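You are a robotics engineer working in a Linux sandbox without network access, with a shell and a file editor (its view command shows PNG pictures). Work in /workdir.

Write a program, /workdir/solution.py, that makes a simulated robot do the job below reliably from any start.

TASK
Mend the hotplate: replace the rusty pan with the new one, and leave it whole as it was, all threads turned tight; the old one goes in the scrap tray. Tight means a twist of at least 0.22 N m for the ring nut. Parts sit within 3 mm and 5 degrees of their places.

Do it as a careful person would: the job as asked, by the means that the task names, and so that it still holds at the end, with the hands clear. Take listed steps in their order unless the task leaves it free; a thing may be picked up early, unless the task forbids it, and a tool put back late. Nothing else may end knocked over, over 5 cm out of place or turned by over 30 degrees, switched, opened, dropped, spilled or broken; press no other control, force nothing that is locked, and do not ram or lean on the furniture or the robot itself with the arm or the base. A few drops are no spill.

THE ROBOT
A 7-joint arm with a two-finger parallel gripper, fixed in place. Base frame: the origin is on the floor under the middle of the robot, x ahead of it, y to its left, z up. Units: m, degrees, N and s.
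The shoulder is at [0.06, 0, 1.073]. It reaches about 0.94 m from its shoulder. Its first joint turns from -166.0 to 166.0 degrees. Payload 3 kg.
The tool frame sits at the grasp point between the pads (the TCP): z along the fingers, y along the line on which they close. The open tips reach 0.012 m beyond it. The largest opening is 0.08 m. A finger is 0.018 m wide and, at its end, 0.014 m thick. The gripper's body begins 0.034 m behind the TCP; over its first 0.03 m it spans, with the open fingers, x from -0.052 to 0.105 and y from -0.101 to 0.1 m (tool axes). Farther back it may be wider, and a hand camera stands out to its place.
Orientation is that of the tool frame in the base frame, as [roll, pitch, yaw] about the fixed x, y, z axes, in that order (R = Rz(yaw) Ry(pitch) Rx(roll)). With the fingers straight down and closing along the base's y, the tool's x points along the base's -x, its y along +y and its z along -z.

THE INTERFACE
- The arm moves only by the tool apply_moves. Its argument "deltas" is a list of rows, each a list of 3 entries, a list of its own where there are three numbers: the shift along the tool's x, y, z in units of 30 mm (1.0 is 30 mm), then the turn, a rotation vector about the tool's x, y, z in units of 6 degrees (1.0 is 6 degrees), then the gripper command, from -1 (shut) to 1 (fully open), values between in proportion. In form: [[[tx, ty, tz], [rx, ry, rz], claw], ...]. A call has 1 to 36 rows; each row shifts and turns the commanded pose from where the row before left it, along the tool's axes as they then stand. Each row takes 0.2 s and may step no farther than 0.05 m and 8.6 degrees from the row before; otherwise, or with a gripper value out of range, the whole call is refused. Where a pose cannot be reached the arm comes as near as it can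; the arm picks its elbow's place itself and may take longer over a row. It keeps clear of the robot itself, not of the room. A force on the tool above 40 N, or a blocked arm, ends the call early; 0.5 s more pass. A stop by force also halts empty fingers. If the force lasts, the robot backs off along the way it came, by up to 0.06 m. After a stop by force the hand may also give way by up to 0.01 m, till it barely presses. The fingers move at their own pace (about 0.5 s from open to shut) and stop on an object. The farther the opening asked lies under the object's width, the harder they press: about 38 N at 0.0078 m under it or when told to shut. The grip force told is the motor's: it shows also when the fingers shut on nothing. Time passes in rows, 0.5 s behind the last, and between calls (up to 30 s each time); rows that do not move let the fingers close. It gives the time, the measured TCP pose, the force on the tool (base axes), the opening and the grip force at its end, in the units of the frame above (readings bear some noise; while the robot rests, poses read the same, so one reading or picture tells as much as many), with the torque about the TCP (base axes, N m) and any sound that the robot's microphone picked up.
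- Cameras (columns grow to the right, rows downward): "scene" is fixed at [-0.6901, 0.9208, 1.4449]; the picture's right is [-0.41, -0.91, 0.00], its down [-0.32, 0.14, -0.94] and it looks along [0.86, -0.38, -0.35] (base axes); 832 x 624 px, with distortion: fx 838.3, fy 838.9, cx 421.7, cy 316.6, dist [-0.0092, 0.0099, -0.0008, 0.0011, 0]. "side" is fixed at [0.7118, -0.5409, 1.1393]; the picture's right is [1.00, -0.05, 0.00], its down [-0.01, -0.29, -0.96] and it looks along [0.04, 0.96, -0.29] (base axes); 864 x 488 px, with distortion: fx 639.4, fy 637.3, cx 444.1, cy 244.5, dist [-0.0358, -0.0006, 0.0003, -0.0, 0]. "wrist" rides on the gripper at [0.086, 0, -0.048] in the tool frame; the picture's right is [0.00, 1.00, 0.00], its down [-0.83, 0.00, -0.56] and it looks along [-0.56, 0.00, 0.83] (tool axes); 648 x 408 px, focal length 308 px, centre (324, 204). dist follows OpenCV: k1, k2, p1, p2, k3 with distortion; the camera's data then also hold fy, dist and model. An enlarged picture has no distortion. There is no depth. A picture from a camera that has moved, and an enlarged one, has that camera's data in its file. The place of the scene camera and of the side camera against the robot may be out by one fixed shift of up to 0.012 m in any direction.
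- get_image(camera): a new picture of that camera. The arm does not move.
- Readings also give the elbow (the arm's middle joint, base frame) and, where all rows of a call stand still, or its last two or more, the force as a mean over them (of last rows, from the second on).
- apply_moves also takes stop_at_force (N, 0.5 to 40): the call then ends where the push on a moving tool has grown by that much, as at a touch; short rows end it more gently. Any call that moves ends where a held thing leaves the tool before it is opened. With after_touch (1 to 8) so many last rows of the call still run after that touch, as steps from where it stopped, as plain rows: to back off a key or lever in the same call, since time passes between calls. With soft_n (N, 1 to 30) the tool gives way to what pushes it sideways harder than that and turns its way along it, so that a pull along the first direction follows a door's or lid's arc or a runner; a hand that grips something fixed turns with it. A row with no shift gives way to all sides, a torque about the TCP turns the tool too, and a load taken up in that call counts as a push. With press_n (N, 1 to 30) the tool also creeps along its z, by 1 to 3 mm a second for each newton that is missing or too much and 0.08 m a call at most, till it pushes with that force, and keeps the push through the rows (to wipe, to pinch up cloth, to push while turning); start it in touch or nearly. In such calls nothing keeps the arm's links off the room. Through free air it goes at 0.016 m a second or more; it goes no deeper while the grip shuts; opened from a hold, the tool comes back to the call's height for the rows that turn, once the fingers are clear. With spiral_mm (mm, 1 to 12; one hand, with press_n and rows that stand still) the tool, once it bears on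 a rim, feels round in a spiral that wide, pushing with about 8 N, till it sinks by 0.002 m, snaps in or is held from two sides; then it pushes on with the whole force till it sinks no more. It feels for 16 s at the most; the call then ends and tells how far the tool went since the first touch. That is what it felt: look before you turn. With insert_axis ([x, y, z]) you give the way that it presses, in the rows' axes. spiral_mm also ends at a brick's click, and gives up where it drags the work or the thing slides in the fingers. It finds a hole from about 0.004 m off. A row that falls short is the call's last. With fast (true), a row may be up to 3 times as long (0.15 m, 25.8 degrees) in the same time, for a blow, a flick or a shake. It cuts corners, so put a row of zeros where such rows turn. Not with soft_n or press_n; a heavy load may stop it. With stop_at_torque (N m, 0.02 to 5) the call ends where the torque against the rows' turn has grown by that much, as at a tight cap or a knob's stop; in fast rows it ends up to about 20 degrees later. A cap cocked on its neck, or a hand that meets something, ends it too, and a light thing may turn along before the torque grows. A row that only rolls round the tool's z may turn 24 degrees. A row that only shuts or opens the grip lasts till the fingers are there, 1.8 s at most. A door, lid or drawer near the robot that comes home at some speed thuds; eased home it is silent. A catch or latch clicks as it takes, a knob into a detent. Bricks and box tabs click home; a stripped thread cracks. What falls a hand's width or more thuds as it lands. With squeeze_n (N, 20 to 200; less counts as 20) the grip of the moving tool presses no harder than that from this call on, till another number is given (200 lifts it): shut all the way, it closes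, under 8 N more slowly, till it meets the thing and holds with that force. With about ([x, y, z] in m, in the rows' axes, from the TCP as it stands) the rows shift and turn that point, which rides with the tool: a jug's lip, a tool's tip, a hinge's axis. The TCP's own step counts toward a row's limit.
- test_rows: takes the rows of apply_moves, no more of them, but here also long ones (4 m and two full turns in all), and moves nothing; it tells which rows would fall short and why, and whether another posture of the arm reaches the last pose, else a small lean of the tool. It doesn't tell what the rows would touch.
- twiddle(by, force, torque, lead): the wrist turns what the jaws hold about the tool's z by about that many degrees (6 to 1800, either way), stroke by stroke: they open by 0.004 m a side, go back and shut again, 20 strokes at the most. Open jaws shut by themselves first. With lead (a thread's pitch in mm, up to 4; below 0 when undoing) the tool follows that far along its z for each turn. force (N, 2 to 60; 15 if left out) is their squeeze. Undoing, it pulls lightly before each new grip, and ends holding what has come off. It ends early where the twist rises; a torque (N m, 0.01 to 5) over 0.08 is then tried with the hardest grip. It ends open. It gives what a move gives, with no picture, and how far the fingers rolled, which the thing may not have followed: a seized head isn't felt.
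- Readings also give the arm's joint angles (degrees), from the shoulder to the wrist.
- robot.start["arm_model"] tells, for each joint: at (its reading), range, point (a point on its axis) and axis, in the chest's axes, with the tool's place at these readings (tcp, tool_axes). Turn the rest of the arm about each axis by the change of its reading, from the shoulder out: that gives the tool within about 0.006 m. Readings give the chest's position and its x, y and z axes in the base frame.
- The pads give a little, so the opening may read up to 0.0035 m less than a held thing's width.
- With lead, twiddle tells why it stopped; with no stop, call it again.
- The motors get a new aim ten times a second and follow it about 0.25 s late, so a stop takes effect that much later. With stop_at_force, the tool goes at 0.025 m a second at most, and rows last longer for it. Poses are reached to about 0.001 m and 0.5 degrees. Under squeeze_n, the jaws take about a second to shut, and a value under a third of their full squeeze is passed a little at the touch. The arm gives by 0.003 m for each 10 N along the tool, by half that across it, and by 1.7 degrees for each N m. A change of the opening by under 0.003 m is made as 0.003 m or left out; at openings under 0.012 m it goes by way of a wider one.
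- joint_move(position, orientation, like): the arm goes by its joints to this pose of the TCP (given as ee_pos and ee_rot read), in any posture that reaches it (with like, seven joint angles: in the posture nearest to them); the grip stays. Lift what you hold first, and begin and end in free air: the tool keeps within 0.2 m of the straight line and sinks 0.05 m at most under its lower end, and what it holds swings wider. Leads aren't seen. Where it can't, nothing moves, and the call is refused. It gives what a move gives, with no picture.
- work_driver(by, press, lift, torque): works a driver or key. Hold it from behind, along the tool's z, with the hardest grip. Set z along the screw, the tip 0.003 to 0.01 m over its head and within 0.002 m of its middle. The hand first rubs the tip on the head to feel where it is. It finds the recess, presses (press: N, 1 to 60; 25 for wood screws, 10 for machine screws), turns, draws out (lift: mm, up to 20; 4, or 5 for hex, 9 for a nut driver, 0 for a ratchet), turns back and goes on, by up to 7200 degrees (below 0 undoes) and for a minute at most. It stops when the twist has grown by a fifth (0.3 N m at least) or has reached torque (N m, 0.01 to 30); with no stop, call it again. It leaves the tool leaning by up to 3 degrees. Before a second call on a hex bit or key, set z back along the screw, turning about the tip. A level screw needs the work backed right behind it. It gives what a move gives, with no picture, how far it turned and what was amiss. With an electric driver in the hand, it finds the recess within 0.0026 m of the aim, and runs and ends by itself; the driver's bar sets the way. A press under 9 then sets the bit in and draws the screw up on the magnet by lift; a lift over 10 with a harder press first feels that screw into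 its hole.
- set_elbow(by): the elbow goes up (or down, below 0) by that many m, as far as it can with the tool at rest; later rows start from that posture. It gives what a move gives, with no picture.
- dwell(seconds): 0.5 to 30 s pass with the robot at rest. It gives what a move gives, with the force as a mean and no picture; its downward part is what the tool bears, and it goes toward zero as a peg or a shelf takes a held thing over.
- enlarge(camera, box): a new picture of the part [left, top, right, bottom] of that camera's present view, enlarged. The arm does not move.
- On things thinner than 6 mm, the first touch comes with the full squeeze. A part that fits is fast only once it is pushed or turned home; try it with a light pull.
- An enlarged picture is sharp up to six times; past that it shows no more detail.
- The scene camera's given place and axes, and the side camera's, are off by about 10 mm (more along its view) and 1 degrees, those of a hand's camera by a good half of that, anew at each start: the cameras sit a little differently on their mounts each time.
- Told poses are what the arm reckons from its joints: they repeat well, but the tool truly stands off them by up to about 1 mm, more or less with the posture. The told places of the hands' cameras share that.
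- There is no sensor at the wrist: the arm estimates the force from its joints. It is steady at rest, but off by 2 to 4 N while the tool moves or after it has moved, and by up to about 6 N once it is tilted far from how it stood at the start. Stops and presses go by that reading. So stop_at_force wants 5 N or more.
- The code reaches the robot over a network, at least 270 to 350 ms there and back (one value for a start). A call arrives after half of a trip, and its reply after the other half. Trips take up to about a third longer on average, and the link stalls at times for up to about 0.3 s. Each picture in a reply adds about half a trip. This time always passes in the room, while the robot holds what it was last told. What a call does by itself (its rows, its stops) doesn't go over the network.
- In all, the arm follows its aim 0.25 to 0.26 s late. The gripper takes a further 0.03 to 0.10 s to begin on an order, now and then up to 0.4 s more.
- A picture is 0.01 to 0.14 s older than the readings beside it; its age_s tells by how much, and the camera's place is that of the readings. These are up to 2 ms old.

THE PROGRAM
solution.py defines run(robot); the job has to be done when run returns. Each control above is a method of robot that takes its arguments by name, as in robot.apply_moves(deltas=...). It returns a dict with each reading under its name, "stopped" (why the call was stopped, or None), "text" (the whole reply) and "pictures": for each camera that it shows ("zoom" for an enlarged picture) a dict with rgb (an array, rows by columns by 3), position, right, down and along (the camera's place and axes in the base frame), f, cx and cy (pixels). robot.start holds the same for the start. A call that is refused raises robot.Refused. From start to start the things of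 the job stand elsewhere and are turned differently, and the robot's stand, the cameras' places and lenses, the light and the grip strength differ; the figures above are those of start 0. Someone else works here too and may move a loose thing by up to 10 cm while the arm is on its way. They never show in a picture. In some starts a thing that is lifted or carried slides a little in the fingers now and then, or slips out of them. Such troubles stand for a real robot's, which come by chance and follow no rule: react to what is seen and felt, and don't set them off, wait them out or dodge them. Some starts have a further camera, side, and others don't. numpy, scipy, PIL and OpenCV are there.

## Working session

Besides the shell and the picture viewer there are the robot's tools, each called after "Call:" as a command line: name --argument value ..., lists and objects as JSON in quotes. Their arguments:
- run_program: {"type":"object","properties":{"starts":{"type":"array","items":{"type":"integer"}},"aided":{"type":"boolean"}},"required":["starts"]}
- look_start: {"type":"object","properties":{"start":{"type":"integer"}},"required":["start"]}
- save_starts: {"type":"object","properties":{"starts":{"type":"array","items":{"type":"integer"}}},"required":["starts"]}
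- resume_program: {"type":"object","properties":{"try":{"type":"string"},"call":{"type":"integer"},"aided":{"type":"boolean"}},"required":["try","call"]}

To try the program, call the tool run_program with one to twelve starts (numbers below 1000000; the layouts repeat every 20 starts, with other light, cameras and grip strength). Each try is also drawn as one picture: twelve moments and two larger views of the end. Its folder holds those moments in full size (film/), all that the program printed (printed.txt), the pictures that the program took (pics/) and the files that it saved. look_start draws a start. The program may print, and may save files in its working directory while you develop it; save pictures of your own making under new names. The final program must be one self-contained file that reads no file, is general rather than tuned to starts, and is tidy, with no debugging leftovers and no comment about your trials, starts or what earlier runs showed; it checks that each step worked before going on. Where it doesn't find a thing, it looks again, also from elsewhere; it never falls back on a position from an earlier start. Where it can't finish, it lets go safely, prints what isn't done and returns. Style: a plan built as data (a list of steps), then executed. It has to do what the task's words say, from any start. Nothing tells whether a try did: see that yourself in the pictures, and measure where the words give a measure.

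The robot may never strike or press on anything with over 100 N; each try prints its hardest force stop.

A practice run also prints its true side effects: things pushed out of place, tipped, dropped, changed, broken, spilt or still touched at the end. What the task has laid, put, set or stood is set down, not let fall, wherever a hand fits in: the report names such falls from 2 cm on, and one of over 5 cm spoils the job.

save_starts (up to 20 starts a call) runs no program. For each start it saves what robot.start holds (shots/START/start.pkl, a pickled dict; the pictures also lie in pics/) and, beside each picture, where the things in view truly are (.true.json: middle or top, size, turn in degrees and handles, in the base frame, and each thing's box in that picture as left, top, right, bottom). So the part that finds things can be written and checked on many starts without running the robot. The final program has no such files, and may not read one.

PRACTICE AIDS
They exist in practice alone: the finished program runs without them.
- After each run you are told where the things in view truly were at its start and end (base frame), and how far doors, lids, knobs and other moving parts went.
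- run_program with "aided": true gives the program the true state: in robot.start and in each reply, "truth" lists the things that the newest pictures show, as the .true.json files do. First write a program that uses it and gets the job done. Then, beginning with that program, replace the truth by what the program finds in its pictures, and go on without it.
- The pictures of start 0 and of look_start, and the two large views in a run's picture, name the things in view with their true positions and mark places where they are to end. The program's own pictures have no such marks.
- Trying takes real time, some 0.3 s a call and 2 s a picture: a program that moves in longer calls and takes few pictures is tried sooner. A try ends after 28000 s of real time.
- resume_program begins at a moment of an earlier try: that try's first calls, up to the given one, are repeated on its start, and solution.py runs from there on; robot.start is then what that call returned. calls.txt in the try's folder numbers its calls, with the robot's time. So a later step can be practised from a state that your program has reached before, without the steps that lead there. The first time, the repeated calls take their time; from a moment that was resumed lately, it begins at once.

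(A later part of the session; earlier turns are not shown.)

```bash
cd /workdir; cat src/c_vision.py src/d_arm.py
```

```text
# ------------------------------------------------------------------------------------------ vision

FIXED = (0, 0, 0, 0, 0, 0)
VIEW_SPREAD = (0.4, 0.4, 0.4, 0.06, 0.06, 0.06)
EDGE_NOISE, CLEAR_EDGE, DIRECTIONS = 1.5, 0.6, 12


class View:
    """A picture of the hand camera, with the hand's pose and the poses in it of the fingers and of what they hold.

    The gains, one for each of red, green and blue, make up for the light and for the camera's colour cast.
    """

    def __init__(self, picture, hand, gap, holds=(), gains=1.0):
        self.image = cv2.GaussianBlur(np.float32(picture["rgb"] * gains), (0, 0), 0.6)
        self.focal, self.centre = picture["f"], np.array([picture["cx"], picture["cy"]])
        self.size = np.array(self.image.shape[1::-1])
        self.hand, self.colour_maps = hand, {}
        self.fingers = Thing("fingers", (0, 0, 0), shape=fingers_shape(gap), colour=DARK)
        self.carried = {self.fingers: np.eye(4), **dict(holds)}

    def project(self, points):
        return self.focal * points[..., :2] / np.maximum(points[..., 2:], 0.01) + self.centre

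    def shows(self, points):
        pixels = self.project(points)
        return np.all((pixels > 4) & (pixels < self.size - 5), axis=-1) & (points[..., 2] > 0.01)

    def across(self, points, tangents):
        """The unit normals, in the picture, of edges through these points."""
        along = unit(self.project(points + 1e-5 * tangents) - self.project(points))
        return along[..., ::-1] * (-1, 1)

    def cells(self, points):
        """The rows and columns at which the points show."""
        pixels = np.clip(self.project(points) + 0.5, 0, self.size - 1).astype(int)
        return pixels[..., 1], pixels[..., 0]

    def colour_map(self, colour):
        """How well each pixel fits the colour, from 0 to 1."""
        if colour not in self.colour_maps:
            red, green, blue = np.log(self.image + 10).transpose(2, 0, 1)
            measures = (red - green, blue - green, self.image.max(axis=2))
            inside = [[np.minimum(measure - low, high - measure) / soft
                       for measure, (low, high), soft in zip(measures, shade, (0.08, 0.08, 25))] for shade in colour]
            self.colour_maps[colour] = np.clip(0.5 + np.min(inside, axis=1).max(axis=0), 0, 1)
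        return self.colour_maps[colour]

    def edge_maps(self):
        """For each direction, how clearly an edge runs across it at or beside each pixel, from 0 to 1."""
        down, right = np.gradient(np.sqrt(self.image + 10), axis=(0, 1))
        whole = np.sum(down ** 2 + right ** 2, axis=2)
        maps = []
        for angle in np.arange(DIRECTIONS) * np.pi / DIRECTIONS:
            part = np.sum((np.cos(angle) * right + np.sin(angle) * down) ** 2, axis=2)
            clear = np.float32(np.minimum(np.sqrt(part) / CLEAR_EDGE, 1) * (part / (whole + 1e-6)) ** 4)
            maps.append(np.pad(cv2.GaussianBlur(cv2.dilate(clear, None), (0, 0), 0.8)[1:-1, 1:-1], 1))
        return np.array(maps)

    def edges_at(self, points, normals):
        """How clearly edges with these normals run through the points."""
        directions = np.round(np.arctan2(normals[:, 1], normals[:, 0]) / np.pi * DIRECTIONS).astype(int) % DIRECTIONS
        return self.edge_maps[(directions, *self.cells(points))]

    def edges(self, pixels, normals, reach):
        """For each pixel, the offset along its normal to the likeliest edge within reach, and that edge's strength."""
        steps = around(reach + 1.5, 0.5)
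        line = pixels[:, None] + steps[:, None] * normals[:, None]
        lines = [np.float32(line + side * normals[:, None, ::-1] * (-1, 1)) for side in (-1.5, 0, 1.5)]
        profile = np.mean([cv2.remap(self.image, at, None, cv2.INTER_LINEAR, borderMode=cv2.BORDER_REPLICATE) for at in lines], axis=0)
        profile = np.sqrt(profile + 10)
        slope = norm(profile[:, 2:] - profile[:, :-2], axis=2)
        before, here, after = slope[:, :-2], slope[:, 1:-1], slope[:, 2:]
        peaks = here * (here >= before) * (here > after)
        best = np.argmax(np.sqrt(peaks) * np.exp(-(steps[2:-2] / reach) ** 2), axis=1)
        before, here, after, strength = (part[np.arange(len(best)), best] for part in (before, here, after, peaks))
        fine = 0.25 * (after - before) / np.maximum(2 * here - before - after, 1e-6)
        return steps[2:-2][best] + np.clip(fine, -0.25, 0.25), strength


class Screen:
    """The faces that some things turn to the camera; scene gives their poses in its frame."""

    def __init__(self, scene):
        corners = [transform(pose, thing.shape.triangles) for thing, pose in scene.items()]
        a, b, c = np.float32(np.concatenate([np.empty((0, 3, 3)), *corners])).transpose(1, 0, 2)
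        normal = unit(np.cross(b - a, c - a))
        offset = np.sum(normal * a, axis=1)
        self.normals, self.offsets = normal[offset < 0], offset[offset < 0, None]
        self.sides = [np.cross(start, end)[offset < 0] for start, end in ((a, b), (b, c), (c, a))]

    def hides(self, points):
        rays = np.float32(points).T
        covered = self.normals @ rays < self.offsets - 0.4 * MM
        for side in self.sides:
            covered &= side @ rays <= 0
        return covered.any(axis=0)


def thinned(numbers, most):
    return numbers[np.linspace(0, len(numbers) - 1, min(most, len(numbers))).astype(int)]


def twist(points, pull):
    """How errors that grow along pull at these points grow with a small shift and turn of their frame."""
    return np.column_stack([pull, np.cross(points, pull)])


class Eye:
    """Finds things in views, and knows where the camera sits on the hand."""

    def __init__(self, mount, things):
        self.mount, self.things = mount, things

    def camera(self, view):
        return view.hand @ self.mount

    def scene(self, view, without=None):
        """The poses of the fingers and of all found things in the camera's frame."""
        poses = {thing: inv(self.mount) @ hold for thing, hold in view.carried.items()}
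        poses.update({thing: inv(self.camera(view)) @ thing.pose for thing in self.things if thing.pose is not None})
        return {thing: pose for thing, pose in poses.items() if thing is not without}

    def outline(self, view, thing, pose, screen, most):
        """The points of the thing's outline that a view shows, their normals there, and their share of the whole."""
        shape = thing.shape
        numbers = thinned(np.flatnonzero(shape.contour(place_of(inv(pose)))), most)
        numbers = numbers[~Screen({thing: pose}).hides(transform(pose, shape.points[numbers]))]
        points = transform(pose, shape.points[numbers])
        seen = view.shows(points) & ~screen.hides(points)
        return points[seen], view.across(points, shape.tangents[numbers] @ pose[:3, :3].T)[seen], seen.sum() / max(len(seen), 1)

    def shown(self, view, thing):
        """The share of the thing's outline that the view ought to show."""
        return self.outline(view, thing, inv(self.camera(view)) @ thing.pose, Screen(self.scene(view, thing)), 100)[2]

    def search(self, views, thing, poses, shifts=np.zeros((1, 3))):
        """Tries the thing at these poses, each moved by all the shifts; gives for each its best score and pose, the best first.

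        A score, from 0 to 1, says how well edges lie under the thing's outline and its colour within.
        """
        screens = [Screen(self.scene(view, thing)) for view in views]
        found = []
        for pose in poses:
            scores, shares = np.zeros(len(shifts)), 0.0
            for view, screen in zip(views, screens):
                camera = self.camera(view)
                at, moved = inv(camera) @ pose, (shifts @ camera[:3, :3])[:, None]
                spots = transform(at, thing.shape.spots[thing.shape.face(place_of(inv(at)))][:40])
                spots = spots[view.shows(spots)]
                spots = spots[~screen.hides(spots)]
                colour = view.colour_map(thing.colour)[view.cells(spots + moved)].sum(axis=1) / max(len(spots), 1)
                likely = colour > 0.2
                if likely.any():
                    points, normals, share = self.outline(view, thing, at, screen, 120)
                    edges = view.edges_at(points + moved[likely], normals).sum(axis=1) / max(len(points), 1)
                    scores[likely] += share * edges * np.minimum(colour[likely] / 0.55, 1)
                    shares += share
                else:
                    shares += len(spots) > 0
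            found.append((scores.max() / max(shares, 0.4), frame(shifts[np.argmax(scores)]) @ pose))
        return sorted(found, key=lambda one: -one[0])

    def score(self, views, thing):
        return self.search(views, thing, [thing.pose])[0][0]

    def best_fit(self, views, thing, poses, spread, pivot=None):
        """Fits the thing from each of the poses, boldly and warily, and gives the best score and pose."""
        last, fitted = thing.pose, []
        for thing.pose, reaches in itertools.product(poses, ((9, 6, 4, 2.5, 1.5), (3, 2, 1.5))):
            self.fit(views, {thing: spread}, reaches, pivot=pivot)
            fitted.append((self.score(views, thing), thing.pose))
        thing.pose = last
        return max(fitted, key=lambda one: one[0])

    def narrow(self, views, thing, poses, shifts, turns, step):
        """Searches from these poses, then round the best finds with ever finer turns; gives the few best poses."""
        found = self.search(views, thing, poses, shifts)
        for turn in turns:
            poses = [turned(pose, turn * axis, transform(pose, thing.height / 2 * UP))
                     for _, pose in found[:10] for axis in (0 * UP, *np.eye(3), *-np.eye(3))]
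            found = self.search(views, thing, poses, nearby(3 * step, step, 2 * step))
        return [pose for _, pose in found[:4]]

    def pinpoint(self, views, thing, poses, shifts):
        """The best score and pose, however aslant, that a search from these poses leads to."""
        return self.best_fit(views, thing, self.narrow(views, thing, poses, shifts, (8, 4), 1.5), (3, 3, 3, 4, 4, 4))

    def fit(self, views, spreads, reaches, mount_spread=FIXED, pivot=None):
        """Moves the things in spreads, and the mount, till their outlines lie on the edges in the views.

        A spread says how far a pose may be off, as three shifts in mm and three turns in degrees: about
        the thing's own axes, or about those of the pivot. Edges are sought within each of the reaches in turn.
        """
        things = list(spreads)
        scales = np.array([*spreads.values(), mount_spread] + [VIEW_SPREAD if len(views) > 1 else FIXED] * len(views), float)
        scales = scales * np.repeat([MM, np.radians(1)], 3)
        pivots = [thing.pose if pivot is None else pivot for thing in things]
        offsets = [inv(about) @ thing.pose for about, thing in zip(pivots, things)]
        mount, hands, unknown = self.mount, [view.hand for view in views], np.zeros(scales.size)
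        for reach in reaches:
            matches = [(number, slot, *match) for number, view in enumerate(views)
                       for slot, thing in enumerate(things + [view.fingers] * any(mount_spread))
                       for match in self.matches(view, thing, reach)]
            for _ in range(3):
                matrix, vector = np.eye(scales.size), unknown.copy()
                for number, slot, local, pixels, normals, strengths in matches:
                    view, on_bench = views[number], slot < len(things)
                    pose = inv(self.camera(view)) @ things[slot].pose if on_bench else inv(self.mount)
                    points = transform(pose, local)
                    errors = np.sum((view.project(points) - pixels) * normals, axis=1)
                    pull = np.column_stack([normals, -np.sum(normals * points[:, :2], axis=1) / points[:, 2]]) * view.focal / points[:, 2:]
                    slopes = np.zeros((len(local), *scales.shape))
                    slopes[:, len(things)] = -twist(points, pull)
                    if on_bench:
                        slopes[:, slot] = twist(transform(offsets[slot], local), pull @ (pose @ inv(offsets[slot]))[:3, :3])
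                        slopes[:, len(things) + 1 + number] = -twist(transform(self.mount, points), pull @ self.mount[:3, :3].T)
                    slopes = (slopes * scales).reshape(len(local), -1)
                    weights = (np.minimum(strengths / CLEAR_EDGE, 1) / (1 + (errors / (0.4 * reach)) ** 2) / EDGE_NOISE) ** 2
                    matrix += slopes.T @ (slopes * weights[:, None])
                    vector += slopes.T @ (errors * weights)
                unknown -= np.linalg.solve(matrix, vector)
                steps = [frame(step[:3], np.degrees(step[3:])) for step in unknown.reshape(-1, 6) * scales]
                for thing, about, step, offset in zip(things, pivots, steps, offsets):
                    thing.pose = about @ step @ offset
                self.mount = mount @ steps[len(things)]
                for view, hand, step in zip(views, hands, steps[len(things) + 1:]):
                    view.hand = hand @ step
        for view, hand in zip(views, hands):
            view.hand = hand

    def matches(self, view, thing, reach):
        """Points of the thing's outline, in its own frame, with the edges found near them; nothing if it is out of sight."""
        scene = self.scene(view)
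        pose = scene.pop(thing)
        points, normals, _ = self.outline(view, thing, pose, Screen(scene), 400)
        if len(points) > 8:
            offsets, strengths = view.edges(view.project(points), normals, reach)
            yield transform(inv(pose), points), view.project(points) + offsets[:, None] * normals, normals, strengths


# ------------------------------------------------------------------------------------------ arm

FLIP = np.diag([-1.0, 1.0, -1.0, 1.0])
FULL_OPENING = 0.08
WRIST_HEIGHT, WRIST_OFFSET, ARM_LENGTH = 0.207, 0.088, 0.7175
ROLL_MIDDLE, ROLL_PLAY, MOST_LEAN = 45.0, 145.0, 45.0
TOUCH_N, BUMP_N = 6, 12


class Trouble(Exception):
    """A step went wrong; it may be tried again."""


class Arm:
    """Moves the hand along straight lines. hand is the measured pose, and aim the commanded one."""

    def __init__(self, robot):
        self.robot = robot
        self.shoulder = np.add(robot.start["chest position"], robot.start["arm_model"]["point"][1])
        self.note(robot.start)
        self.aim, self.claw = self.hand, 1.0

    def note(self, reading):
        tool = frame(reading["ee_pos"])
        tool[:3, :3] = Rotation.from_euler("xyz", reading["ee_rot"], degrees=True).as_matrix()
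        self.hand, self.gap, self.joints = tool @ FLIP, reading["finger_gap"], reading["joint angles"]
        return reading

    def bearing(self, pose):
        return bearing(place_of(pose) - self.shoulder)

    def roll(self, pose):
        """The hand's yaw against the arm's bearing, counted the way that the last joint can give it."""
        return wrapped(yaw_of(pose) - self.bearing(pose) - ROLL_MIDDLE) + ROLL_MIDDLE

    def slack(self, pose):
        """How much farther the arm could stretch with the hand at this pose."""
        wrist = transform(inv(pose), self.shoulder) - WRIST_HEIGHT * UP
        return ARM_LENGTH - np.hypot(norm(wrist[:2]) - WRIST_OFFSET, wrist[2])

    def reaches(self, pose):
        return tilt_of(pose) < MOST_LEAN and abs(self.roll(pose) - ROLL_MIDDLE) < ROLL_PLAY and self.slack(pose) > 0

    def drawn_in(self, pose, slack=0.0):
        """The pose, drawn toward the shoulder as far as is needed to reach it."""
        while self.slack(pose) < slack:
            pose = frame(-MM * heading(self.bearing(pose))) @ pose
        return pose

    def path(self, start, goal, stride, eased=False):
        """Poses along the straight way to the goal, turning the way round that the last joint allows."""
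        turn = wrapped(yaw_of(goal) - yaw_of(start))
        if abs(turn) > 20:
            by_joints = self.joints[0] + self.joints[2] - self.joints[6]
            turn += 360 * round((self.bearing(goal) + self.roll(goal) - by_joints - turn) / 360)
        begin = np.array([*place_of(start), yaw_of(start), *lean_of(start)])
        change = np.array([*place_of(goal), yaw_of(start) + turn, *lean_of(goal)]) - begin
        shares = np.linspace(0, 1, int(max(norm(change[:3]) / stride, (abs(turn) + norm(change[4:])) / 5)) + 2)
        if eased:
            shares = (1 - np.cos(np.pi * shares)) / 2
        return [upright(at[:3], at[3]) @ frame(turn=at[4:]) for at in begin + shares[:, None] * change]

    def move(self, goal, stride=0.03, guard=None, free=True, **limits):
        """Goes to the goal, or till the tool meets a force of guard, and tells if it got there.

        A free hand starts from where it is measured to be, which makes up for its lag; a bound one from its aim.
        """
        poses = [pose @ FLIP for pose in self.path(self.hand if free else self.aim, goal, stride, guard is None)]
        steps = [inv(before) @ after for before, after in zip(poses, poses[1:])]
        rows = [[list(place_of(step) / 0.03), list(turn_of(step) / 6), self.claw] for step in steps]
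        if guard is not None:
            limits["stop_at_force"] = guard
        for first in range(0, len(rows), 36):
            if self.note(self.robot.apply_moves(deltas=rows[first:first + 36], **limits))["stopped"]:
                self.aim = self.hand
                return False
        self.aim = goal
        return True

    def go(self, goal, stride=0.03):
        """A move through free air."""
        for _ in range(3):
            if not self.move(goal, stride):
                raise Trouble("the arm was stopped on its way")
            if norm(place_of(self.hand) - place_of(goal)) < 6 * MM:
                return
        raise Trouble("the arm did not get where it was sent")

    def open_to(self, gap):
        self.claw = float(np.clip(2 * gap / FULL_OPENING - 1, -1, 1))
        self.note(self.robot.apply_moves(deltas=[[[0, 0, 0], [0, 0, 0], self.claw]]))

    def rest(self):
        self.note(self.robot.dwell(seconds=0.5))

    def twiddle(self, **how):
        reading = self.note(self.robot.twiddle(**how))
        self.aim = self.hand
        return reading
```

```bash
cd /workdir; cat src/e_bench.py
```

```text
# ------------------------------------------------------------------------------------------ room to work in

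HAND_POINTS = MM * np.concatenate([
    lattice((-35, -5, 25, 52), around(101, 14.4), (34, 64)), lattice((-105, -80, -55), (-25, 0, 25), (34, 64))])
AMPLE, LEAST = 22 * MM, 3 * MM
THREAD_PITCH, THREAD_HEIGHT = 1.5 * MM, 4.5 * MM


def finger_points(opening):
    return MM * np.array([(x, side * (opening / MM / 2 + y), z) for x in (-9, 0, 9) for side in (-1, 1)
                          for y, z in ((0, -10), (7, -10), (14, -8), (16, 8), (22, 20), (28, 34))])


def swept(poses, points):
    """The points of a frame at each of its poses."""
    poses = np.array(poses)
    return points @ poses[:, :3, :3].transpose(0, 2, 1) + poses[:, None, :3, 3]


class Place:
    """Where a part is to be put.

    It rides with its mate, if it has one, and the part may first touch it at the height entry. The part may come down
    aslant by one of the gives, and then settles. Of the turns that look alike, a degree from this one costs worth.
    """

    def __init__(self, part, pose, mate=None, entry=0.0, gives=(0,), worth=0.0):
        self.part, self.mate, self.entry, self.gives = part, mate, entry, gives
        self.offset = inv(mate.pose) @ pose if mate else pose
        self.turns = [(yaw, -worth * abs(yaw)) for yaw in range(-180, 180, part.period or 15)]

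    def pose(self, yaw=0.0):
        return (self.mate.pose @ self.offset if self.mate else self.offset) @ upright(yaw=yaw)

    def release(self, hold, give):
        """The hand's pose in the place's frame as it lets go, and by how much the part touches sooner.

        A wide part swings flat in the fingers as it is lowered. A small one is let go where it touches.
        """
        hand = inv(given(hold, give))
        droop = max(self.part.lowest(np.eye(4)) - self.part.lowest(hand @ hold), 0)
        return (hand, droop) if self.part.wide else (raised(hand, droop), 0.0)


class Bench:
    """The things of the job, and the choice of grips and free spots among them. bumps are poses that the hand could not get to."""

    def __init__(self, arm):
        self.arm = arm
        self.table = Thing("table", (0, 0, 30))
        self.board = Thing("board", (720, 330, 12), 0, BOARD_SHAPE, WOOD, period=180)
        self.backdrop = Thing("whatever stands behind the board", (2000, 400, 300))
        self.tray = Thing("scrap tray", (160, 150, 24), 10, TRAY_SHAPE, BLUE, period=180, wall=4)
        self.body = Thing("hotplate", (210, 200, 63), 6, BODY_SHAPE, CREAM, period=180)
        self.fixtures = {Thing("knob", (50, 80, 55)): frame((55 * MM, -100 * MM, 0)),
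                         Thing("stud", (22, 22, 93), 11): frame(),
                         **{Thing("socket", (21, 21, 71), 10.5): frame(88 * MM * heading(yaw + 45)) for yaw in QUARTERS}}
        self.grate = Part("pot grate", 186, 68, GRATE_SHAPE, DARK_ON_WOOD, 63, 8, arm_grips(), 8, 30, period=90)
        self.cap = Part("burner cap", 56, 16, CAP_SHAPE, DARK, 95, 7, round_grips(11, 7), 54.5, 70)
        self.crown = Part("flame crown", 54, 20, CROWN_SHAPE, DULL_STEEL, 82, 11, round_grips(12, 3), 52, 67)
        self.nut = Part("ring nut", 38, 16, NUT_SHAPE, BRASS, 66, 27, round_grips(8, 6.5), 36.3, 48)
        self.old_pan, self.new_pan = self.pans = [
            Part(name, 126, 18, PAN_SHAPE, colour, 63, 30, wall_grips(), 3, 12, wall=3.6, flare=0.72)
            for name, colour in (("rusty pan", RUST), ("new pan", STEEL))]
        self.stack = [self.new_pan, self.nut, self.crown, self.cap, self.grate]
        self.parts = [self.grate, self.cap, self.crown, self.nut, *self.pans]
        self.things = [self.board, self.tray, self.body, *self.parts]
        self.bumps = []

    # ---- where things are and belong

    def seat(self, part):
        return self.body.pose @ upright(part.seat * UP, 45)

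    def seated(self, part, lift=0.0):
        """Whether the part lies in its seat on the hotplate, or up to lift over it."""
        if part.pose is None:
            return False
        off = inv(self.seat(part)) @ part.pose
        return (norm(off[:2, 3]) < 3 * MM and -2.5 * MM < off[2, 3] < lift + 2.5 * MM and tilt_of(off) < 4
                and (not part.period or abs(wrapped(yaw_of(off), part.period)) < 4))

    def on_stud(self, part):
        return apart(part.middle, self.body.middle) < 6 * MM and part.top < self.body.top + 28 * MM

    def riders(self, thing):
        """The parts that lie on the hotplate, or in the tray."""
        if thing in self.parts or thing.pose is None:
            return []
        return [part for part in self.parts if part.pose is not None and thing.outside(part.middle) < 0]

    def parked(self, part):
        """Whether the part lies clear of the hotplate, the tray and the other parts."""
        return part.pose is not None and all(
            thing.outside(part.middle) > part.half[0] - 4 * MM for thing in self.things[1:] if thing is not part and thing.pose is not None)

    def scrapped(self, part):
        return part in self.riders(self.tray) and part.top < self.tray.top + 4 * MM

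    def seat_place(self, part):
        lift = THREAD_HEIGHT * (part is self.nut)
        seat = raised(self.seat(part), lift)
        if part is self.cap:
            seat[:2, 3] = self.crown.pose[:2, 3]
        return Place(part, seat, self.body, part.entry - lift, (0, 12, 20, 28) if part in self.pans else (0,),
                     0.1 * MM * (part in (self.grate, self.cap, self.crown)))

    def scrap_place(self, part):
        return Place(part, raised(self.tray.pose, self.tray.wall), self.tray, self.tray.height - self.tray.wall, (0, 12, 20, 28))

    def levels(self, thing, point, slack):
        """The heights at which the thing may be resting, within slack of this point."""
        heights, is_part = [], thing in self.parts
        if is_part and apart(point, self.body.middle) < slack + 10 * MM:
            heights += [self.seat(thing)[2, 3] + lift for lift in {0, THREAD_HEIGHT * (thing is self.nut)}]
        for under in (*self.pans, self.tray, self.body, self.board, self.table)[0 if is_part else -2:]:
            if under is not thing and under.pose is not None and under.outside(point) < slack:
                heights.append(under.floor)
                if under.outside(point) < -slack:
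                    break
        return heights

    def crowded_out(self, thing, pose):
        """Whether the thing cannot be at this pose, since something solid of its size or more is there."""
        points = transform(pose, thing.height * np.outer((0.25, 0.5, 0.75), UP))
        return any(np.sum(other.clearance(points, 1) < -MM) > 1
                   for other in self.obstacles(thing) if other is not self.grate and other.half[0] > 0.8 * thing.half[0])

    # ---- room for the hand

    def obstacles(self, without=None):
        for fixture, offset in self.fixtures.items():
            fixture.pose = self.body.pose @ offset
        return [thing for thing in (self.table, *self.things, *self.fixtures) if thing is not without and thing.pose is not None]

    def passing_height(self, hands, points):
        """The least height for the hand at which these points of it pass over everything, along these poses."""
        points = swept([frame(-hand[2, 3] * UP) @ hand for hand in hands], points).reshape(-1, 3)
        return 12 * MM + max(thing.top - points[thing.outside(points) < 15 * MM, 2].min(initial=np.inf) for thing in self.obstacles())

    def merits(self, part, hands):
        """How good each pose is for the open hand: roomy, well in reach, and with the camera toward the robot."""
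        merits = np.full(len(hands), -np.inf)
        reached = [number for number, hand in enumerate(hands) if self.arm.reaches(hand)]
        if reached:
            hands = [hands[number] for number in reached]
            body, fingers = swept(hands, HAND_POINTS), swept(hands, finger_points(part.opening))
            room = np.min([np.minimum(thing.clearance(body, 2).min(axis=1), thing.clearance(fingers, 10).min(axis=1))
                           for thing in (*self.obstacles(part), self.backdrop)], axis=0)
            ease = [0.1 * min(self.arm.slack(hand), 0.04) - 0.02 * MM * abs(self.arm.roll(hand)) for hand in hands]
            merits[reached] = np.where(room > -LEAST, np.minimum(room, AMPLE) + 10 * np.minimum(room - LEAST, 0) + ease, -np.inf)
        return merits

    def best_landing(self, hold, place):
        """The merit, the hand's pose and the droop of the best way to put a part in this hold in its place."""
        releases = {give: place.release(hold, give) for give in place.gives if give < tilt_of(hold) + 12}
        choices = [(bonus - LEAN_WORTH * give, place.pose(yaw) @ hand, droop)
                   for yaw, bonus in place.turns for give, (hand, droop) in releases.items()]
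        bonuses, hands, droops = zip(*choices)
        merits = self.merits(place.part, hands) + bonuses
        return merits.max(), hands[np.argmax(merits)], droops[np.argmax(merits)]

    def best_grip(self, part, pose, place=None):
        """The best grip of the part at this pose that can also put it in the place; None if there is none."""
        hands = [pose @ grip for grip, _ in part.grips]
        merits = self.merits(part, hands) + [bonus for _, bonus in part.grips]
        for number, bump in itertools.product(np.flatnonzero(np.isfinite(merits)), self.bumps):
            merits[number] -= AMPLE * near(hands[number], bump, 3 * MM, 20)
        best, best_merit = None, -np.inf
        for number in np.argsort(-merits)[:80]:
            if merits[number] + AMPLE + 4 * MM <= best_merit:
                break
            grip = part.grips[number][0]
            merit = merits[number] + (self.best_landing(self.hold_of(part, grip), place)[0] if place else AMPLE + 4 * MM)
            if merit > best_merit:
                best, best_merit = grip, merit
        return best

    def nearest_grip(self, part, hand):
        """Of the grips of the part as it lies, the one most like this pose of the hand."""
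        return max((grip for grip, _ in part.grips), key=lambda grip: np.trace((inv(hand) @ part.pose @ grip)[:3, :3])
                   - 10 * norm(place_of(hand) - place_of(part.pose @ grip)))

    def hold_of(self, part, grip):
        """The part's pose in the hand once it is lifted; a pan swings till its wall lies flat between the pads."""
        return given(inv(grip), tilt_of(grip) - WALL_SLANT) if part in self.pans else inv(grip)

    def reserved(self, part):
        """Points that the hand will take up when it changes the pans."""
        poses = [pose for pose in (self.scrap_place(self.old_pan).pose(), self.new_pan.pose) if pose is not None]
        grips = [self.best_grip(pan, pose) if pan is not part else None for pan, pose in zip(self.pans, poses)]
        return [point for pose, grip in zip(poses, grips) if grip is not None for point in transform(pose @ grip, HAND_POINTS)]

    def free_place(self, part):
        """A level spot for the part, with room round it and away from the table's edge."""
        table, board = self.table, self.board
        spots = transform(table.pose, lattice(around(table.half[0], 5 * MM), around(table.half[1], 5 * MM), [0]))
        spots[:, 2] = np.where(board.outside(spots) < 0, board.top, table.top)
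        rooms = [thing.outside(spots) - part.half[0] for thing in (*self.obstacles(part), self.backdrop) if thing not in (table, board)]
        rooms += [np.maximum(apart(spots, point) - part.half[0], 2 * (point[2] - spots[:, 2] - part.height)) for point in self.reserved(part)]
        far = apart(spots, self.arm.shoulder)
        cost = (0.01 * apart(spots, self.body.middle) + 0.05 * np.maximum(far - 0.7, 0)
                + 0.15 * np.maximum(table.outside(spots) + part.half[0] + 60 * MM, 0))
        choices = []
        for yaw in yaw_of(table.pose) + 45 + (around(45, 15) if part.period else np.zeros(1)):
            feet = spots[:, None] + [part.half[0] * heading(yaw + turn) for turn in range(0, 360, part.period or 45)]
            side = np.where(spots[:, 2:] > table.top, -1, 1)
            footing = np.minimum(side * board.outside(feet), -table.outside(feet)).min(axis=1) - 4 * MM
            room = np.minimum(np.min([*rooms, footing], axis=0), AMPLE)
            choices += [(room[number] - cost[number], number, yaw) for number in np.flatnonzero((room > LEAST) & (far < 0.85))]
        grips = [grip for grip, bonus in part.grips if bonus >= 0]
        best, best_merit = None, -np.inf
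        for merit, number, yaw in sorted(choices, reverse=True)[:1500]:
            if merit <= best_merit:
                break
            pose = upright(spots[number], yaw)
            merit = min(merit, self.merits(part, [pose @ grip for grip in grips]).max() - cost[number])
            if merit > best_merit:
                best, best_merit = pose, merit
        if best is None:
            raise Trouble(f"there is no free spot for the {part.name}")
        return Place(part, best, gives=range(0, 25 if part is self.grate else 61, 12))
```

```bash
cd /workdir; cat src/f_look.py
```

```text
# ------------------------------------------------------------------------------------------ looking

NOMINAL_MOUNT = FLIP @ frame((0.086, 0, -0.0475), (0, 0, 90)) @ frame(turn=(-34.25, 0, 0))
MOUNT_SPREAD = (6, 6, 6, 1, 1, 1)
LIKELY, GONE, FOUND, SURE, SLANT_DOUBT, IN_SIGHT = 0.1, 0.44, 0.55, 0.8, 0.12, 0.4
FAR, NEAR = 0.55, 0.2
TILTS = (0, 15, 30, 45, 60, 90, 180)
CALIBRATION_VIEWS = [(0, (0, 0, 0)), (-80, (0, 0, 0)), (0, (0, -20, 0)), (80, (20, 0, 0)), (160, (0, 0, 0))]
SEARCH_VIEWS = [(0, FAR, 0), (0, 0.35, 100), (0, 0.35, -80), (0, 0.35, 170), (0.3, FAR, 0), (-0.3, FAR, 0)]


def attitudes(thing, tilts):
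    """The ways in which a thing may be lying at these tilts, coarsely."""
    yaws = range(0, thing.period, 10) if thing.period else [0]
    return [frame(turn=tilt * heading(way)) @ upright(yaw=yaw)
            for tilt in tilts for way in range(0, 360, {0: 360, 180: 360, 15: 45}.get(tilt, 30)) for yaw in yaws]


def likelier(flat, slanted):
    """Of two scores with their poses; a free slant fits anything a little better, so its score counts for less."""
    return flat if flat[0] > slanted[0] - SLANT_DOUBT else (slanted[0] - SLANT_DOUBT, slanted[1])


class Lookout:
    """Takes the camera about and keeps the bench's poses up to date. A held part has no pose, but a hold in the hand."""

    def __init__(self, robot):
        self.robot = robot
        self.arm = Arm(robot)
        self.bench = Bench(self.arm)
        self.eye = Eye(NOMINAL_MOUNT, self.bench.things)
        self.held = self.hold = self.view = None
        self.gains, self.lost = np.ones(3), {}

    # ---- getting about

    def travel(self, goal):
        """Goes up, across and down to a pose in free air, no higher than the things on the way ask for."""
        arm, goal = self.arm, self.arm.drawn_in(goal)
        points = [HAND_POINTS, finger_points(arm.gap)] + ([transform(self.hold, self.held.shape.points[::5])] if self.held else [])
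        stride = 0.02 if self.held else 0.03
        if apart(place_of(goal), place_of(arm.hand)) > 5 * MM or norm(turn_of(inv(goal) @ arm.hand)) > 5:
            height = self.bench.passing_height(arm.path(arm.hand, goal, 10 * MM), np.concatenate(points))
            height = max(height, self.bench.body.top + 0.12 * bool(self.lost))
            for pose in (arm.hand, goal):
                if pose[2, 3] < height - 2 * MM:
                    arm.go(arm.drawn_in(raised(pose, height - pose[2, 3])), stride)
        arm.go(goal, stride)

    def vantage(self, target, distance, roll=0.0, lean=(0, 0, 0)):
        """The hand's pose that brings the target into the middle of the picture; with no roll, the camera is toward the robot."""
        hand = upright(target, bearing(target - self.arm.shoulder) + roll) @ frame(turn=lean)
        return self.arm.drawn_in(hand @ frame(-transform(self.eye.mount, distance * UP)), 10 * MM)

    def look(self, hand=None):
        """A view from where the hand is, or from a pose that is first raised clear of the things under it."""
        if hand is not None:
            points = [finger_points(self.arm.gap), HAND_POINTS] + ([transform(self.hold, self.held.shape.points)] if self.held else [])
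            height = max(self.bench.passing_height([hand], np.concatenate(points)), self.bench.body.top + 0.12 * bool(self.lost))
            self.travel(raised(hand, max(height - hand[2, 3], 0)))
        self.arm.rest()
        picture = self.robot.get_image(camera="wrist")["pictures"]["wrist"]
        self.view = View(picture, self.arm.hand, self.arm.gap, [(self.held, self.hold)] * bool(self.held), self.gains)
        return self.view

    def overview(self, target, distance=FAR, turn=0.0):
        """A view of the target from the hotplate's front, or from that far round it."""
        roll = yaw_of(self.bench.body.pose) + 90 - bearing(target - self.arm.shoulder) + turn
        return self.look(self.vantage(target, distance, np.clip(wrapped(roll - ROLL_MIDDLE) + ROLL_MIDDLE, -95, 185)))

    # ---- the first look round

    def survey(self):
        """Finds the hotplate, learns from it how the camera sits on the hand, and charts the bench round it."""
        arm, bench = self.arm, self.bench
        arm.open_to(FULL_OPENING)
        ahead = arm.bearing(arm.hand)
        for turn in (0, 35, -35, 70, -70):
            place = arm.shoulder + 0.42 * heading(ahead + turn) + 0.18 * UP
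            arm.go(upright(place, ahead + turn) @ frame(turn=(0, 10, 0)))
            self.find_fingers(self.look())
            if self.find_hotplate(self.look()) and self.calibrate():
                break
        else:
            raise Trouble("the hotplate is nowhere to be seen")
        self.chart_board()
        self.lost = dict.fromkeys((bench.tray, bench.new_pan), bench.body.pose)

    def find_fingers(self, view):
        """Sets the mount roughly by where the fingers show, and the gains by their white backs."""
        poses = [view.hand @ frame(shift) for shift in nearby(20, 5, 20)]
        score, pose = self.eye.search([view], view.fingers, poses, nearby(2.4, 0.8, 2.4))[0]
        if score > FOUND:
            self.eye.mount = inv(pose) @ view.hand @ self.eye.mount
            self.eye.fit([view], {}, (4, 3, 2), MOUNT_SPREAD)
            backs = transform(inv(self.eye.mount), finger_backs(self.arm.gap))
            self.gains = self.gains * FINGER_WHITE / np.median(view.image[view.cells(backs)], axis=0)

    def stack_up(self, grate_pose):
        """Takes the hotplate to be standing whole under its grate."""
        bench = self.bench
        bench.body.pose = grate_pose @ inv(upright(bench.grate.seat * UP, 45))
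        for part in bench.parts:
            part.pose = None if part is bench.new_pan else bench.seat(part)

    def find_hotplate(self, view):
        """Looks all over a view, at any height, for the grate's ring with a rusty pan under it."""
        bench, eye, camera = self.bench, self.eye, self.eye.camera(view)
        for thing in bench.things:
            thing.pose = None
        pixels = lattice(*(np.arange(18, size, 36) for size in view.size))
        rays = np.column_stack([(pixels - view.centre) / view.focal, np.ones(len(pixels))]) @ camera[:3, :3].T
        poses = [upright(place_of(camera) - ray * drop / ray[2]) for drop in 0.3 * 1.05 ** np.arange(16) for ray in rays if ray[2] < -0.5]
        rings = [pose for _, pose in eye.search([view], bench.grate, poses, nearby(36, 4))[:12]]
        grates = eye.search([view], bench.grate, [ring @ upright(yaw=yaw) for ring in rings for yaw in range(0, 90, 5)], nearby(4, 2))
        for score, pose in grates[:40]:
            if score > FOUND and eye.search([view], bench.old_pan, [pose], nearby(6, 2))[0][0] > 2 * LIKELY:
                self.stack_up(pose)
                return True
        return False

    def calibrate(self):
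        """Goes round the hotplate, and fits it and the camera's mount to the views; tells if they agree."""
        bench, eye = self.bench, self.eye
        view = self.look(self.vantage(bench.cap.middle, NEAR + 0.06))
        poses = [raised(bench.grate.pose, rise) @ upright(yaw=yaw) for rise in around(0.03, 0.005) for yaw in around(4, 2)]
        self.stack_up(eye.search([view], bench.grate, poses, nearby(32, 2))[0][1])
        eye.fit([view], {bench.grate: (3, 3, 3, 0, 0, 2)}, (5, 3, 2))
        self.stack_up(bench.grate.pose)
        views = [view] + [self.look(self.vantage(bench.cap.middle, NEAR, roll, lean)) for roll, lean in CALIBRATION_VIEWS]
        spread = (4, 4, 4, 0, 0, 2)
        eye.fit(views, {bench.grate: spread}, (10, 7, 5, 3), MOUNT_SPREAD)
        self.stack_up(bench.grate.pose)
        front = max(QUARTERS, key=lambda yaw: sum(self.knob_shows(view, yaw) for view in views))
        self.stack_up(bench.grate.pose @ upright(yaw=front))
        things = (bench.body, bench.grate, bench.cap, bench.old_pan)
        eye.fit(views, dict.fromkeys(things, spread), (5, 3, 2, 1.5, 1.5), MOUNT_SPREAD)
        return all(eye.score(views, thing) > FOUND for thing in (bench.grate, bench.old_pan))

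    def knob_shows(self, view, yaw):
        """How dark it is where the knob would be, were the hotplate turned by yaw."""
        spots = transform(self.bench.body.pose @ upright(yaw=yaw), MM * np.array([55, -120, 35]) + nearby(6, 3, 6))
        spots = transform(inv(self.eye.camera(view)), spots)
        return np.mean(view.colour_map(DARK)[view.cells(spots)] * view.shows(spots) * ~Screen(self.eye.scene(view)).hides(spots))

    def chart_board(self):
        """Finds the board that the hotplate stands on, and the table's edges round it."""
        bench, board = self.bench, self.bench.board
        views = [self.overview(transform(bench.body.pose, side * 0.2 * heading(0))) for side in (-1, 1)]
        pose = raised(bench.body.pose, -board.height)
        for scale in (1, 0.2):
            shifts = scale * lattice(around(0.15, 6 * MM), around(0.09, 6 * MM), [0]) @ pose[:3, :3].T
            poses = [pose @ upright(yaw=scale * yaw) for yaw in around(16, 1)]
            scores = np.array([np.mean([self.paler_within(view, pose, shifts) for view in views], axis=0) for pose in poses])
            turn, shift = np.unravel_index(np.argmax(scores), scores.shape)
            pose = frame(shifts[shift]) @ poses[turn]
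        if scores.max() < 2 * LIKELY:
            raise Trouble("the board's edges do not show")
        board.pose = pose
        front, skew = self.table_edge(views, board.pose @ upright(yaw=-90), board.half[::-1])
        square = board.pose @ upright(yaw=skew)
        left, right = (self.table_edge(views, square @ upright(yaw=yaw), board.half)[0] for yaw in (180, 0))
        bench.table.half = np.array([left + right, front + board.half[1]]) / 2
        bench.table.pose = square @ frame(((right - left) / 2, (board.half[1] - front) / 2, -bench.table.height))
        bench.backdrop.pose = board.pose @ frame((0, board.half[1] + bench.backdrop.half[1] + 25 * MM, 0))

    def paler_within(self, view, pose, shifts):
        """How clearly the wood is paler inside the board's outline than outside, were it at the pose moved by each shift."""
        board, camera = self.bench.board, self.eye.camera(view)
        rim = board.shape.points[board.shape.crease][::5]
        outward = np.cross(board.shape.tangents[board.shape.crease][::5], UP)
        inner, outer = (view.cells(transform(inv(camera) @ pose, rim + side * 5 * MM * outward) + (shifts @ camera[:3, :3])[:, None])
                        for side in (-1, 1))
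        red, _, blue = np.log(view.image + 10).transpose(2, 0, 1)
        wood, pale = view.colour_map(WOOD), blue - red
        alike = wood[inner] * wood[outer] * (abs(red[inner] - red[outer]) < 0.35)
        return np.mean(alike * np.clip((pale[inner] - pale[outer]) / 0.2, -1, 1), axis=1)

    def table_edge(self, views, outward, half):
        """The distance and the skew of the table's edge along the x axis of outward: there the wood ends, or else the view."""
        distances, skews, along = half[0] + np.arange(16, 330, 2) * MM, around(6, 0.5), np.linspace(-half[1], half[1], 40)
        lines = lattice(distances, skews, along)
        points = np.column_stack([lines[:, 0] - lines[:, 2] * np.tan(np.radians(lines[:, 1])), lines[:, 2], 0 * lines[:, 2]])
        step, shown = 0, 0
        for view in views:
            inner, outer = (transform(inv(self.eye.camera(view)) @ outward, points + side * 5 * MM * heading(0)) for side in (-1, 1))
            bright, wood = np.log(view.image[..., 1] + 10), view.colour_map(WOOD)[view.cells(inner)]
            step += view.shows(outer) * wood * np.clip((bright[view.cells(inner)] - bright[view.cells(outer)]) / 0.4, 0, 1)
            shown += view.shows(outer)
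        step, shown = (values.reshape(len(distances), len(skews), -1).mean(axis=2) for values in (step, shown))
        step = step / np.maximum(shown, 0.3)
        ends = (step.max(axis=1) > 0.4) | (shown.max(axis=1) < 0.3)
        first = np.argmax(ends) if ends.any() else len(distances) - 1
        number, skew = np.unravel_index(np.argmax(step[first:first + 20]), (20, len(skews)))
        return distances[first + number], skews[skew]

    # ---- keeping track

    def lose(self, thing, pose):
        """Notes that the thing is to be looked for, and the pose in which it was last known."""
        self.lost[thing] = pose
        if isinstance(thing, Part):
            thing.pose = None

    @contextlib.contextmanager
    def with_riders(self, thing):
        """Whatever lies on the thing keeps its place on it while the thing's pose is put right."""
        riders = {part: inv(thing.pose) @ part.pose for part in self.bench.riders(thing)}
        try:
            yield
        finally:
            for part, offset in riders.items():
                part.pose = thing.pose @ offset

    def lying_flat(self, views, thing, pose, sideways, turn):
        """The best score and pose for the thing lying flat on what is under it, within so many mm and degrees of this pose."""
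        yaws = yaw_of(pose) + around(turn * bool(thing.period), 2)
        levels = self.bench.levels(thing, place_of(pose), sideways * MM)
        poses = [upright((*pose[:2, 3], level), yaw) for level in levels or [pose[2, 3]] for yaw in yaws]
        found = self.eye.search(views, thing, poses, nearby(sideways, 1.5))
        return self.eye.best_fit(views, thing, [pose for _, pose in found[:3]], (2, 2, 0.4, 0, 0, 2))

    def follow(self, view, thing):
        """Fits a thing that may have moved a little to the view; it is lost if it does not show there."""
        for carrier in (self.bench.body, self.bench.tray):
            if thing in self.bench.riders(carrier) and self.eye.shown(view, carrier) > IN_SIGHT:
                self.follow(view, carrier)
        score, pose = self.lying_flat([view], thing, thing.pose, 12, 6)
        if score < SURE and thing is not self.bench.body:
            score, pose = likelier((score, pose), self.eye.pinpoint([view], thing, [thing.pose], nearby(12, 1.5, 3)))
        if score < FOUND:
            self.lose(thing, thing.pose)
            raise Trouble(f"the {thing.name} is not where it should be")
        with self.with_riders(thing):
            thing.pose = pose

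    def misses(self, view, things):
        """Tells if one of the things does not show where it was. The largest, which may hide others, is then lost."""
        eye = self.eye
        missing = [thing for thing in things if eye.shown(view, thing) > 0.6 and eye.search([view], thing, [thing.pose], nearby(6, 1.5))[0][0] < GONE]
        if missing:
            thing = max(missing, key=lambda thing: thing.half[0])
            self.lose(thing, thing.pose)
        return bool(missing)

    def mind_neighbours(self):
        """Makes sure that the loose things round the hand are where they were."""
        loose = [thing for thing in (self.bench.tray, *self.bench.parts) if self.bench.parked(thing)]
        if self.misses(self.view, [thing for thing in loose if apart(thing.middle, place_of(self.arm.hand)) < 0.2]):
            raise Trouble("something near the hand has been moved")

    def glance(self):
        """Finds what is lost, and looks over the bench for anything else that is not where it was."""
        unchecked = [thing for thing in self.bench.things[1:] if thing is not self.held]
        while True:
            for thing in list(self.lost):
                with self.with_riders(thing):
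                    self.find(thing)
                unchecked.remove(thing)
            if not self.misses(self.overview(self.bench.body.middle), unchecked):
                return

    def resting(self, thing, turns, points, slack):
        """Poses of the thing in each of these turns, with its middle over each of these points."""
        drops = [(turn, (thing.lowest(turn) - thing.lowest(np.eye(4))) * UP + transform(turn, thing.height / 2 * UP) * (1, 1, 0)) for turn in turns]
        return [frame((*point[:2], level) - drop) @ turn
                for point in points for level in self.bench.levels(thing, point, slack) for turn, drop in drops]

    def find(self, thing):
        """Searches the table for a lost thing from one side after another, and looks closely at what may be it."""
        bench, near, last, tried = self.bench, place_of(self.lost[thing]), thing.pose, []
        cells = transform(bench.table.pose, lattice(around(bench.table.half[0], 60 * MM), around(bench.table.half[1] + 0.06, 60 * MM), [0]))
        level = self.resting(thing, attitudes(thing, (0,)), cells, 30 * MM)
        aslant = level if thing.period else self.resting(thing, attitudes(thing, (30, 60, 90)), cells[apart(cells, near) < 0.14], 30 * MM)
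        for aside, distance, turn in SEARCH_VIEWS:
            view = self.overview(np.array([*near[:2], bench.board.top]) + aside * bench.board.pose[:3, 0], distance, turn)
            for poses in (level, aslant):
                for score, pose in self.eye.search([view], thing, poses, nearby(30, 5 * distance)):
                    middle = transform(pose, thing.height / 2 * UP)
                    if score > LIKELY and all(apart(middle, other) > 20 * MM for other in tried) and not bench.crowded_out(thing, pose):
                        tried.append(middle)
                        if self.examine(thing, pose):
                            thing.pose = thing.turned_like(thing.pose, self.lost.pop(thing))
                            return
                        thing.pose = last
                        break
        raise Trouble(f"the {thing.name} is nowhere to be seen")

    def examine(self, thing, pose):
        """Looks at a thing that may be near this pose from the two sides that show it best; tells if it is there."""
        thing.pose = pose
        middle, preview = thing.middle, copy.copy(self.view)
        hands, shown = [self.vantage(middle, 0.24 + thing.half[0], roll) for roll in range(-90, 181, 45)], []
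        for preview.hand in hands:
            shown.append(self.eye.shown(preview, thing) - 0.001 * abs(self.arm.roll(preview.hand)))
        pair = max(itertools.combinations(range(len(hands)), 2), key=lambda two: shown[two[0]] + shown[two[1]] - (two[1] - two[0] < 2))
        views = [self.look(hands[number]) for number in pair]
        score, pose = self.lying_flat(views, thing, pose, 24, (thing.period or 0) / 2)
        poses = self.resting(thing, attitudes(thing, TILTS if isinstance(thing, Part) else (0,)), [middle], 30 * MM)
        if score < SURE and poses:
            score, pose = likelier((score, pose), self.eye.pinpoint(views, thing, poses, nearby(24, 3, 6)))
        thing.pose = pose
        return score > FOUND and not self.bench.crowded_out(thing, pose)

    def sight_held(self):
        """Measures how the held part sits in the fingers, and tells if it is to be seen there."""
        part, view = self.held, self.look()
        is_pan = part in self.bench.pans
        poses = [view.hand @ turned(self.hold, turn, place_of(WALL_PINCH)) for turn in lattice(around(4 * is_pan, 4), around(24, 4), [0])]
        shifts = lattice(around(12 * MM, MM), around(MM, MM), around(12 * MM, MM)) @ view.hand[:3, :3].T
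        poses = [view.hand @ self.hold, *self.eye.narrow([view], part, poses, shifts, (3, 1.5) * is_pan, 0.7)]
        score, pose = self.eye.best_fit([view], part, poses, (2, 2, 2, 3, 2, 3) if is_pan else (2, 0.5, 2, 1, 2, 1), view.hand)
        if score > FOUND:
            self.hold = view.carried[part] = inv(view.hand) @ pose
        return score > FOUND
```

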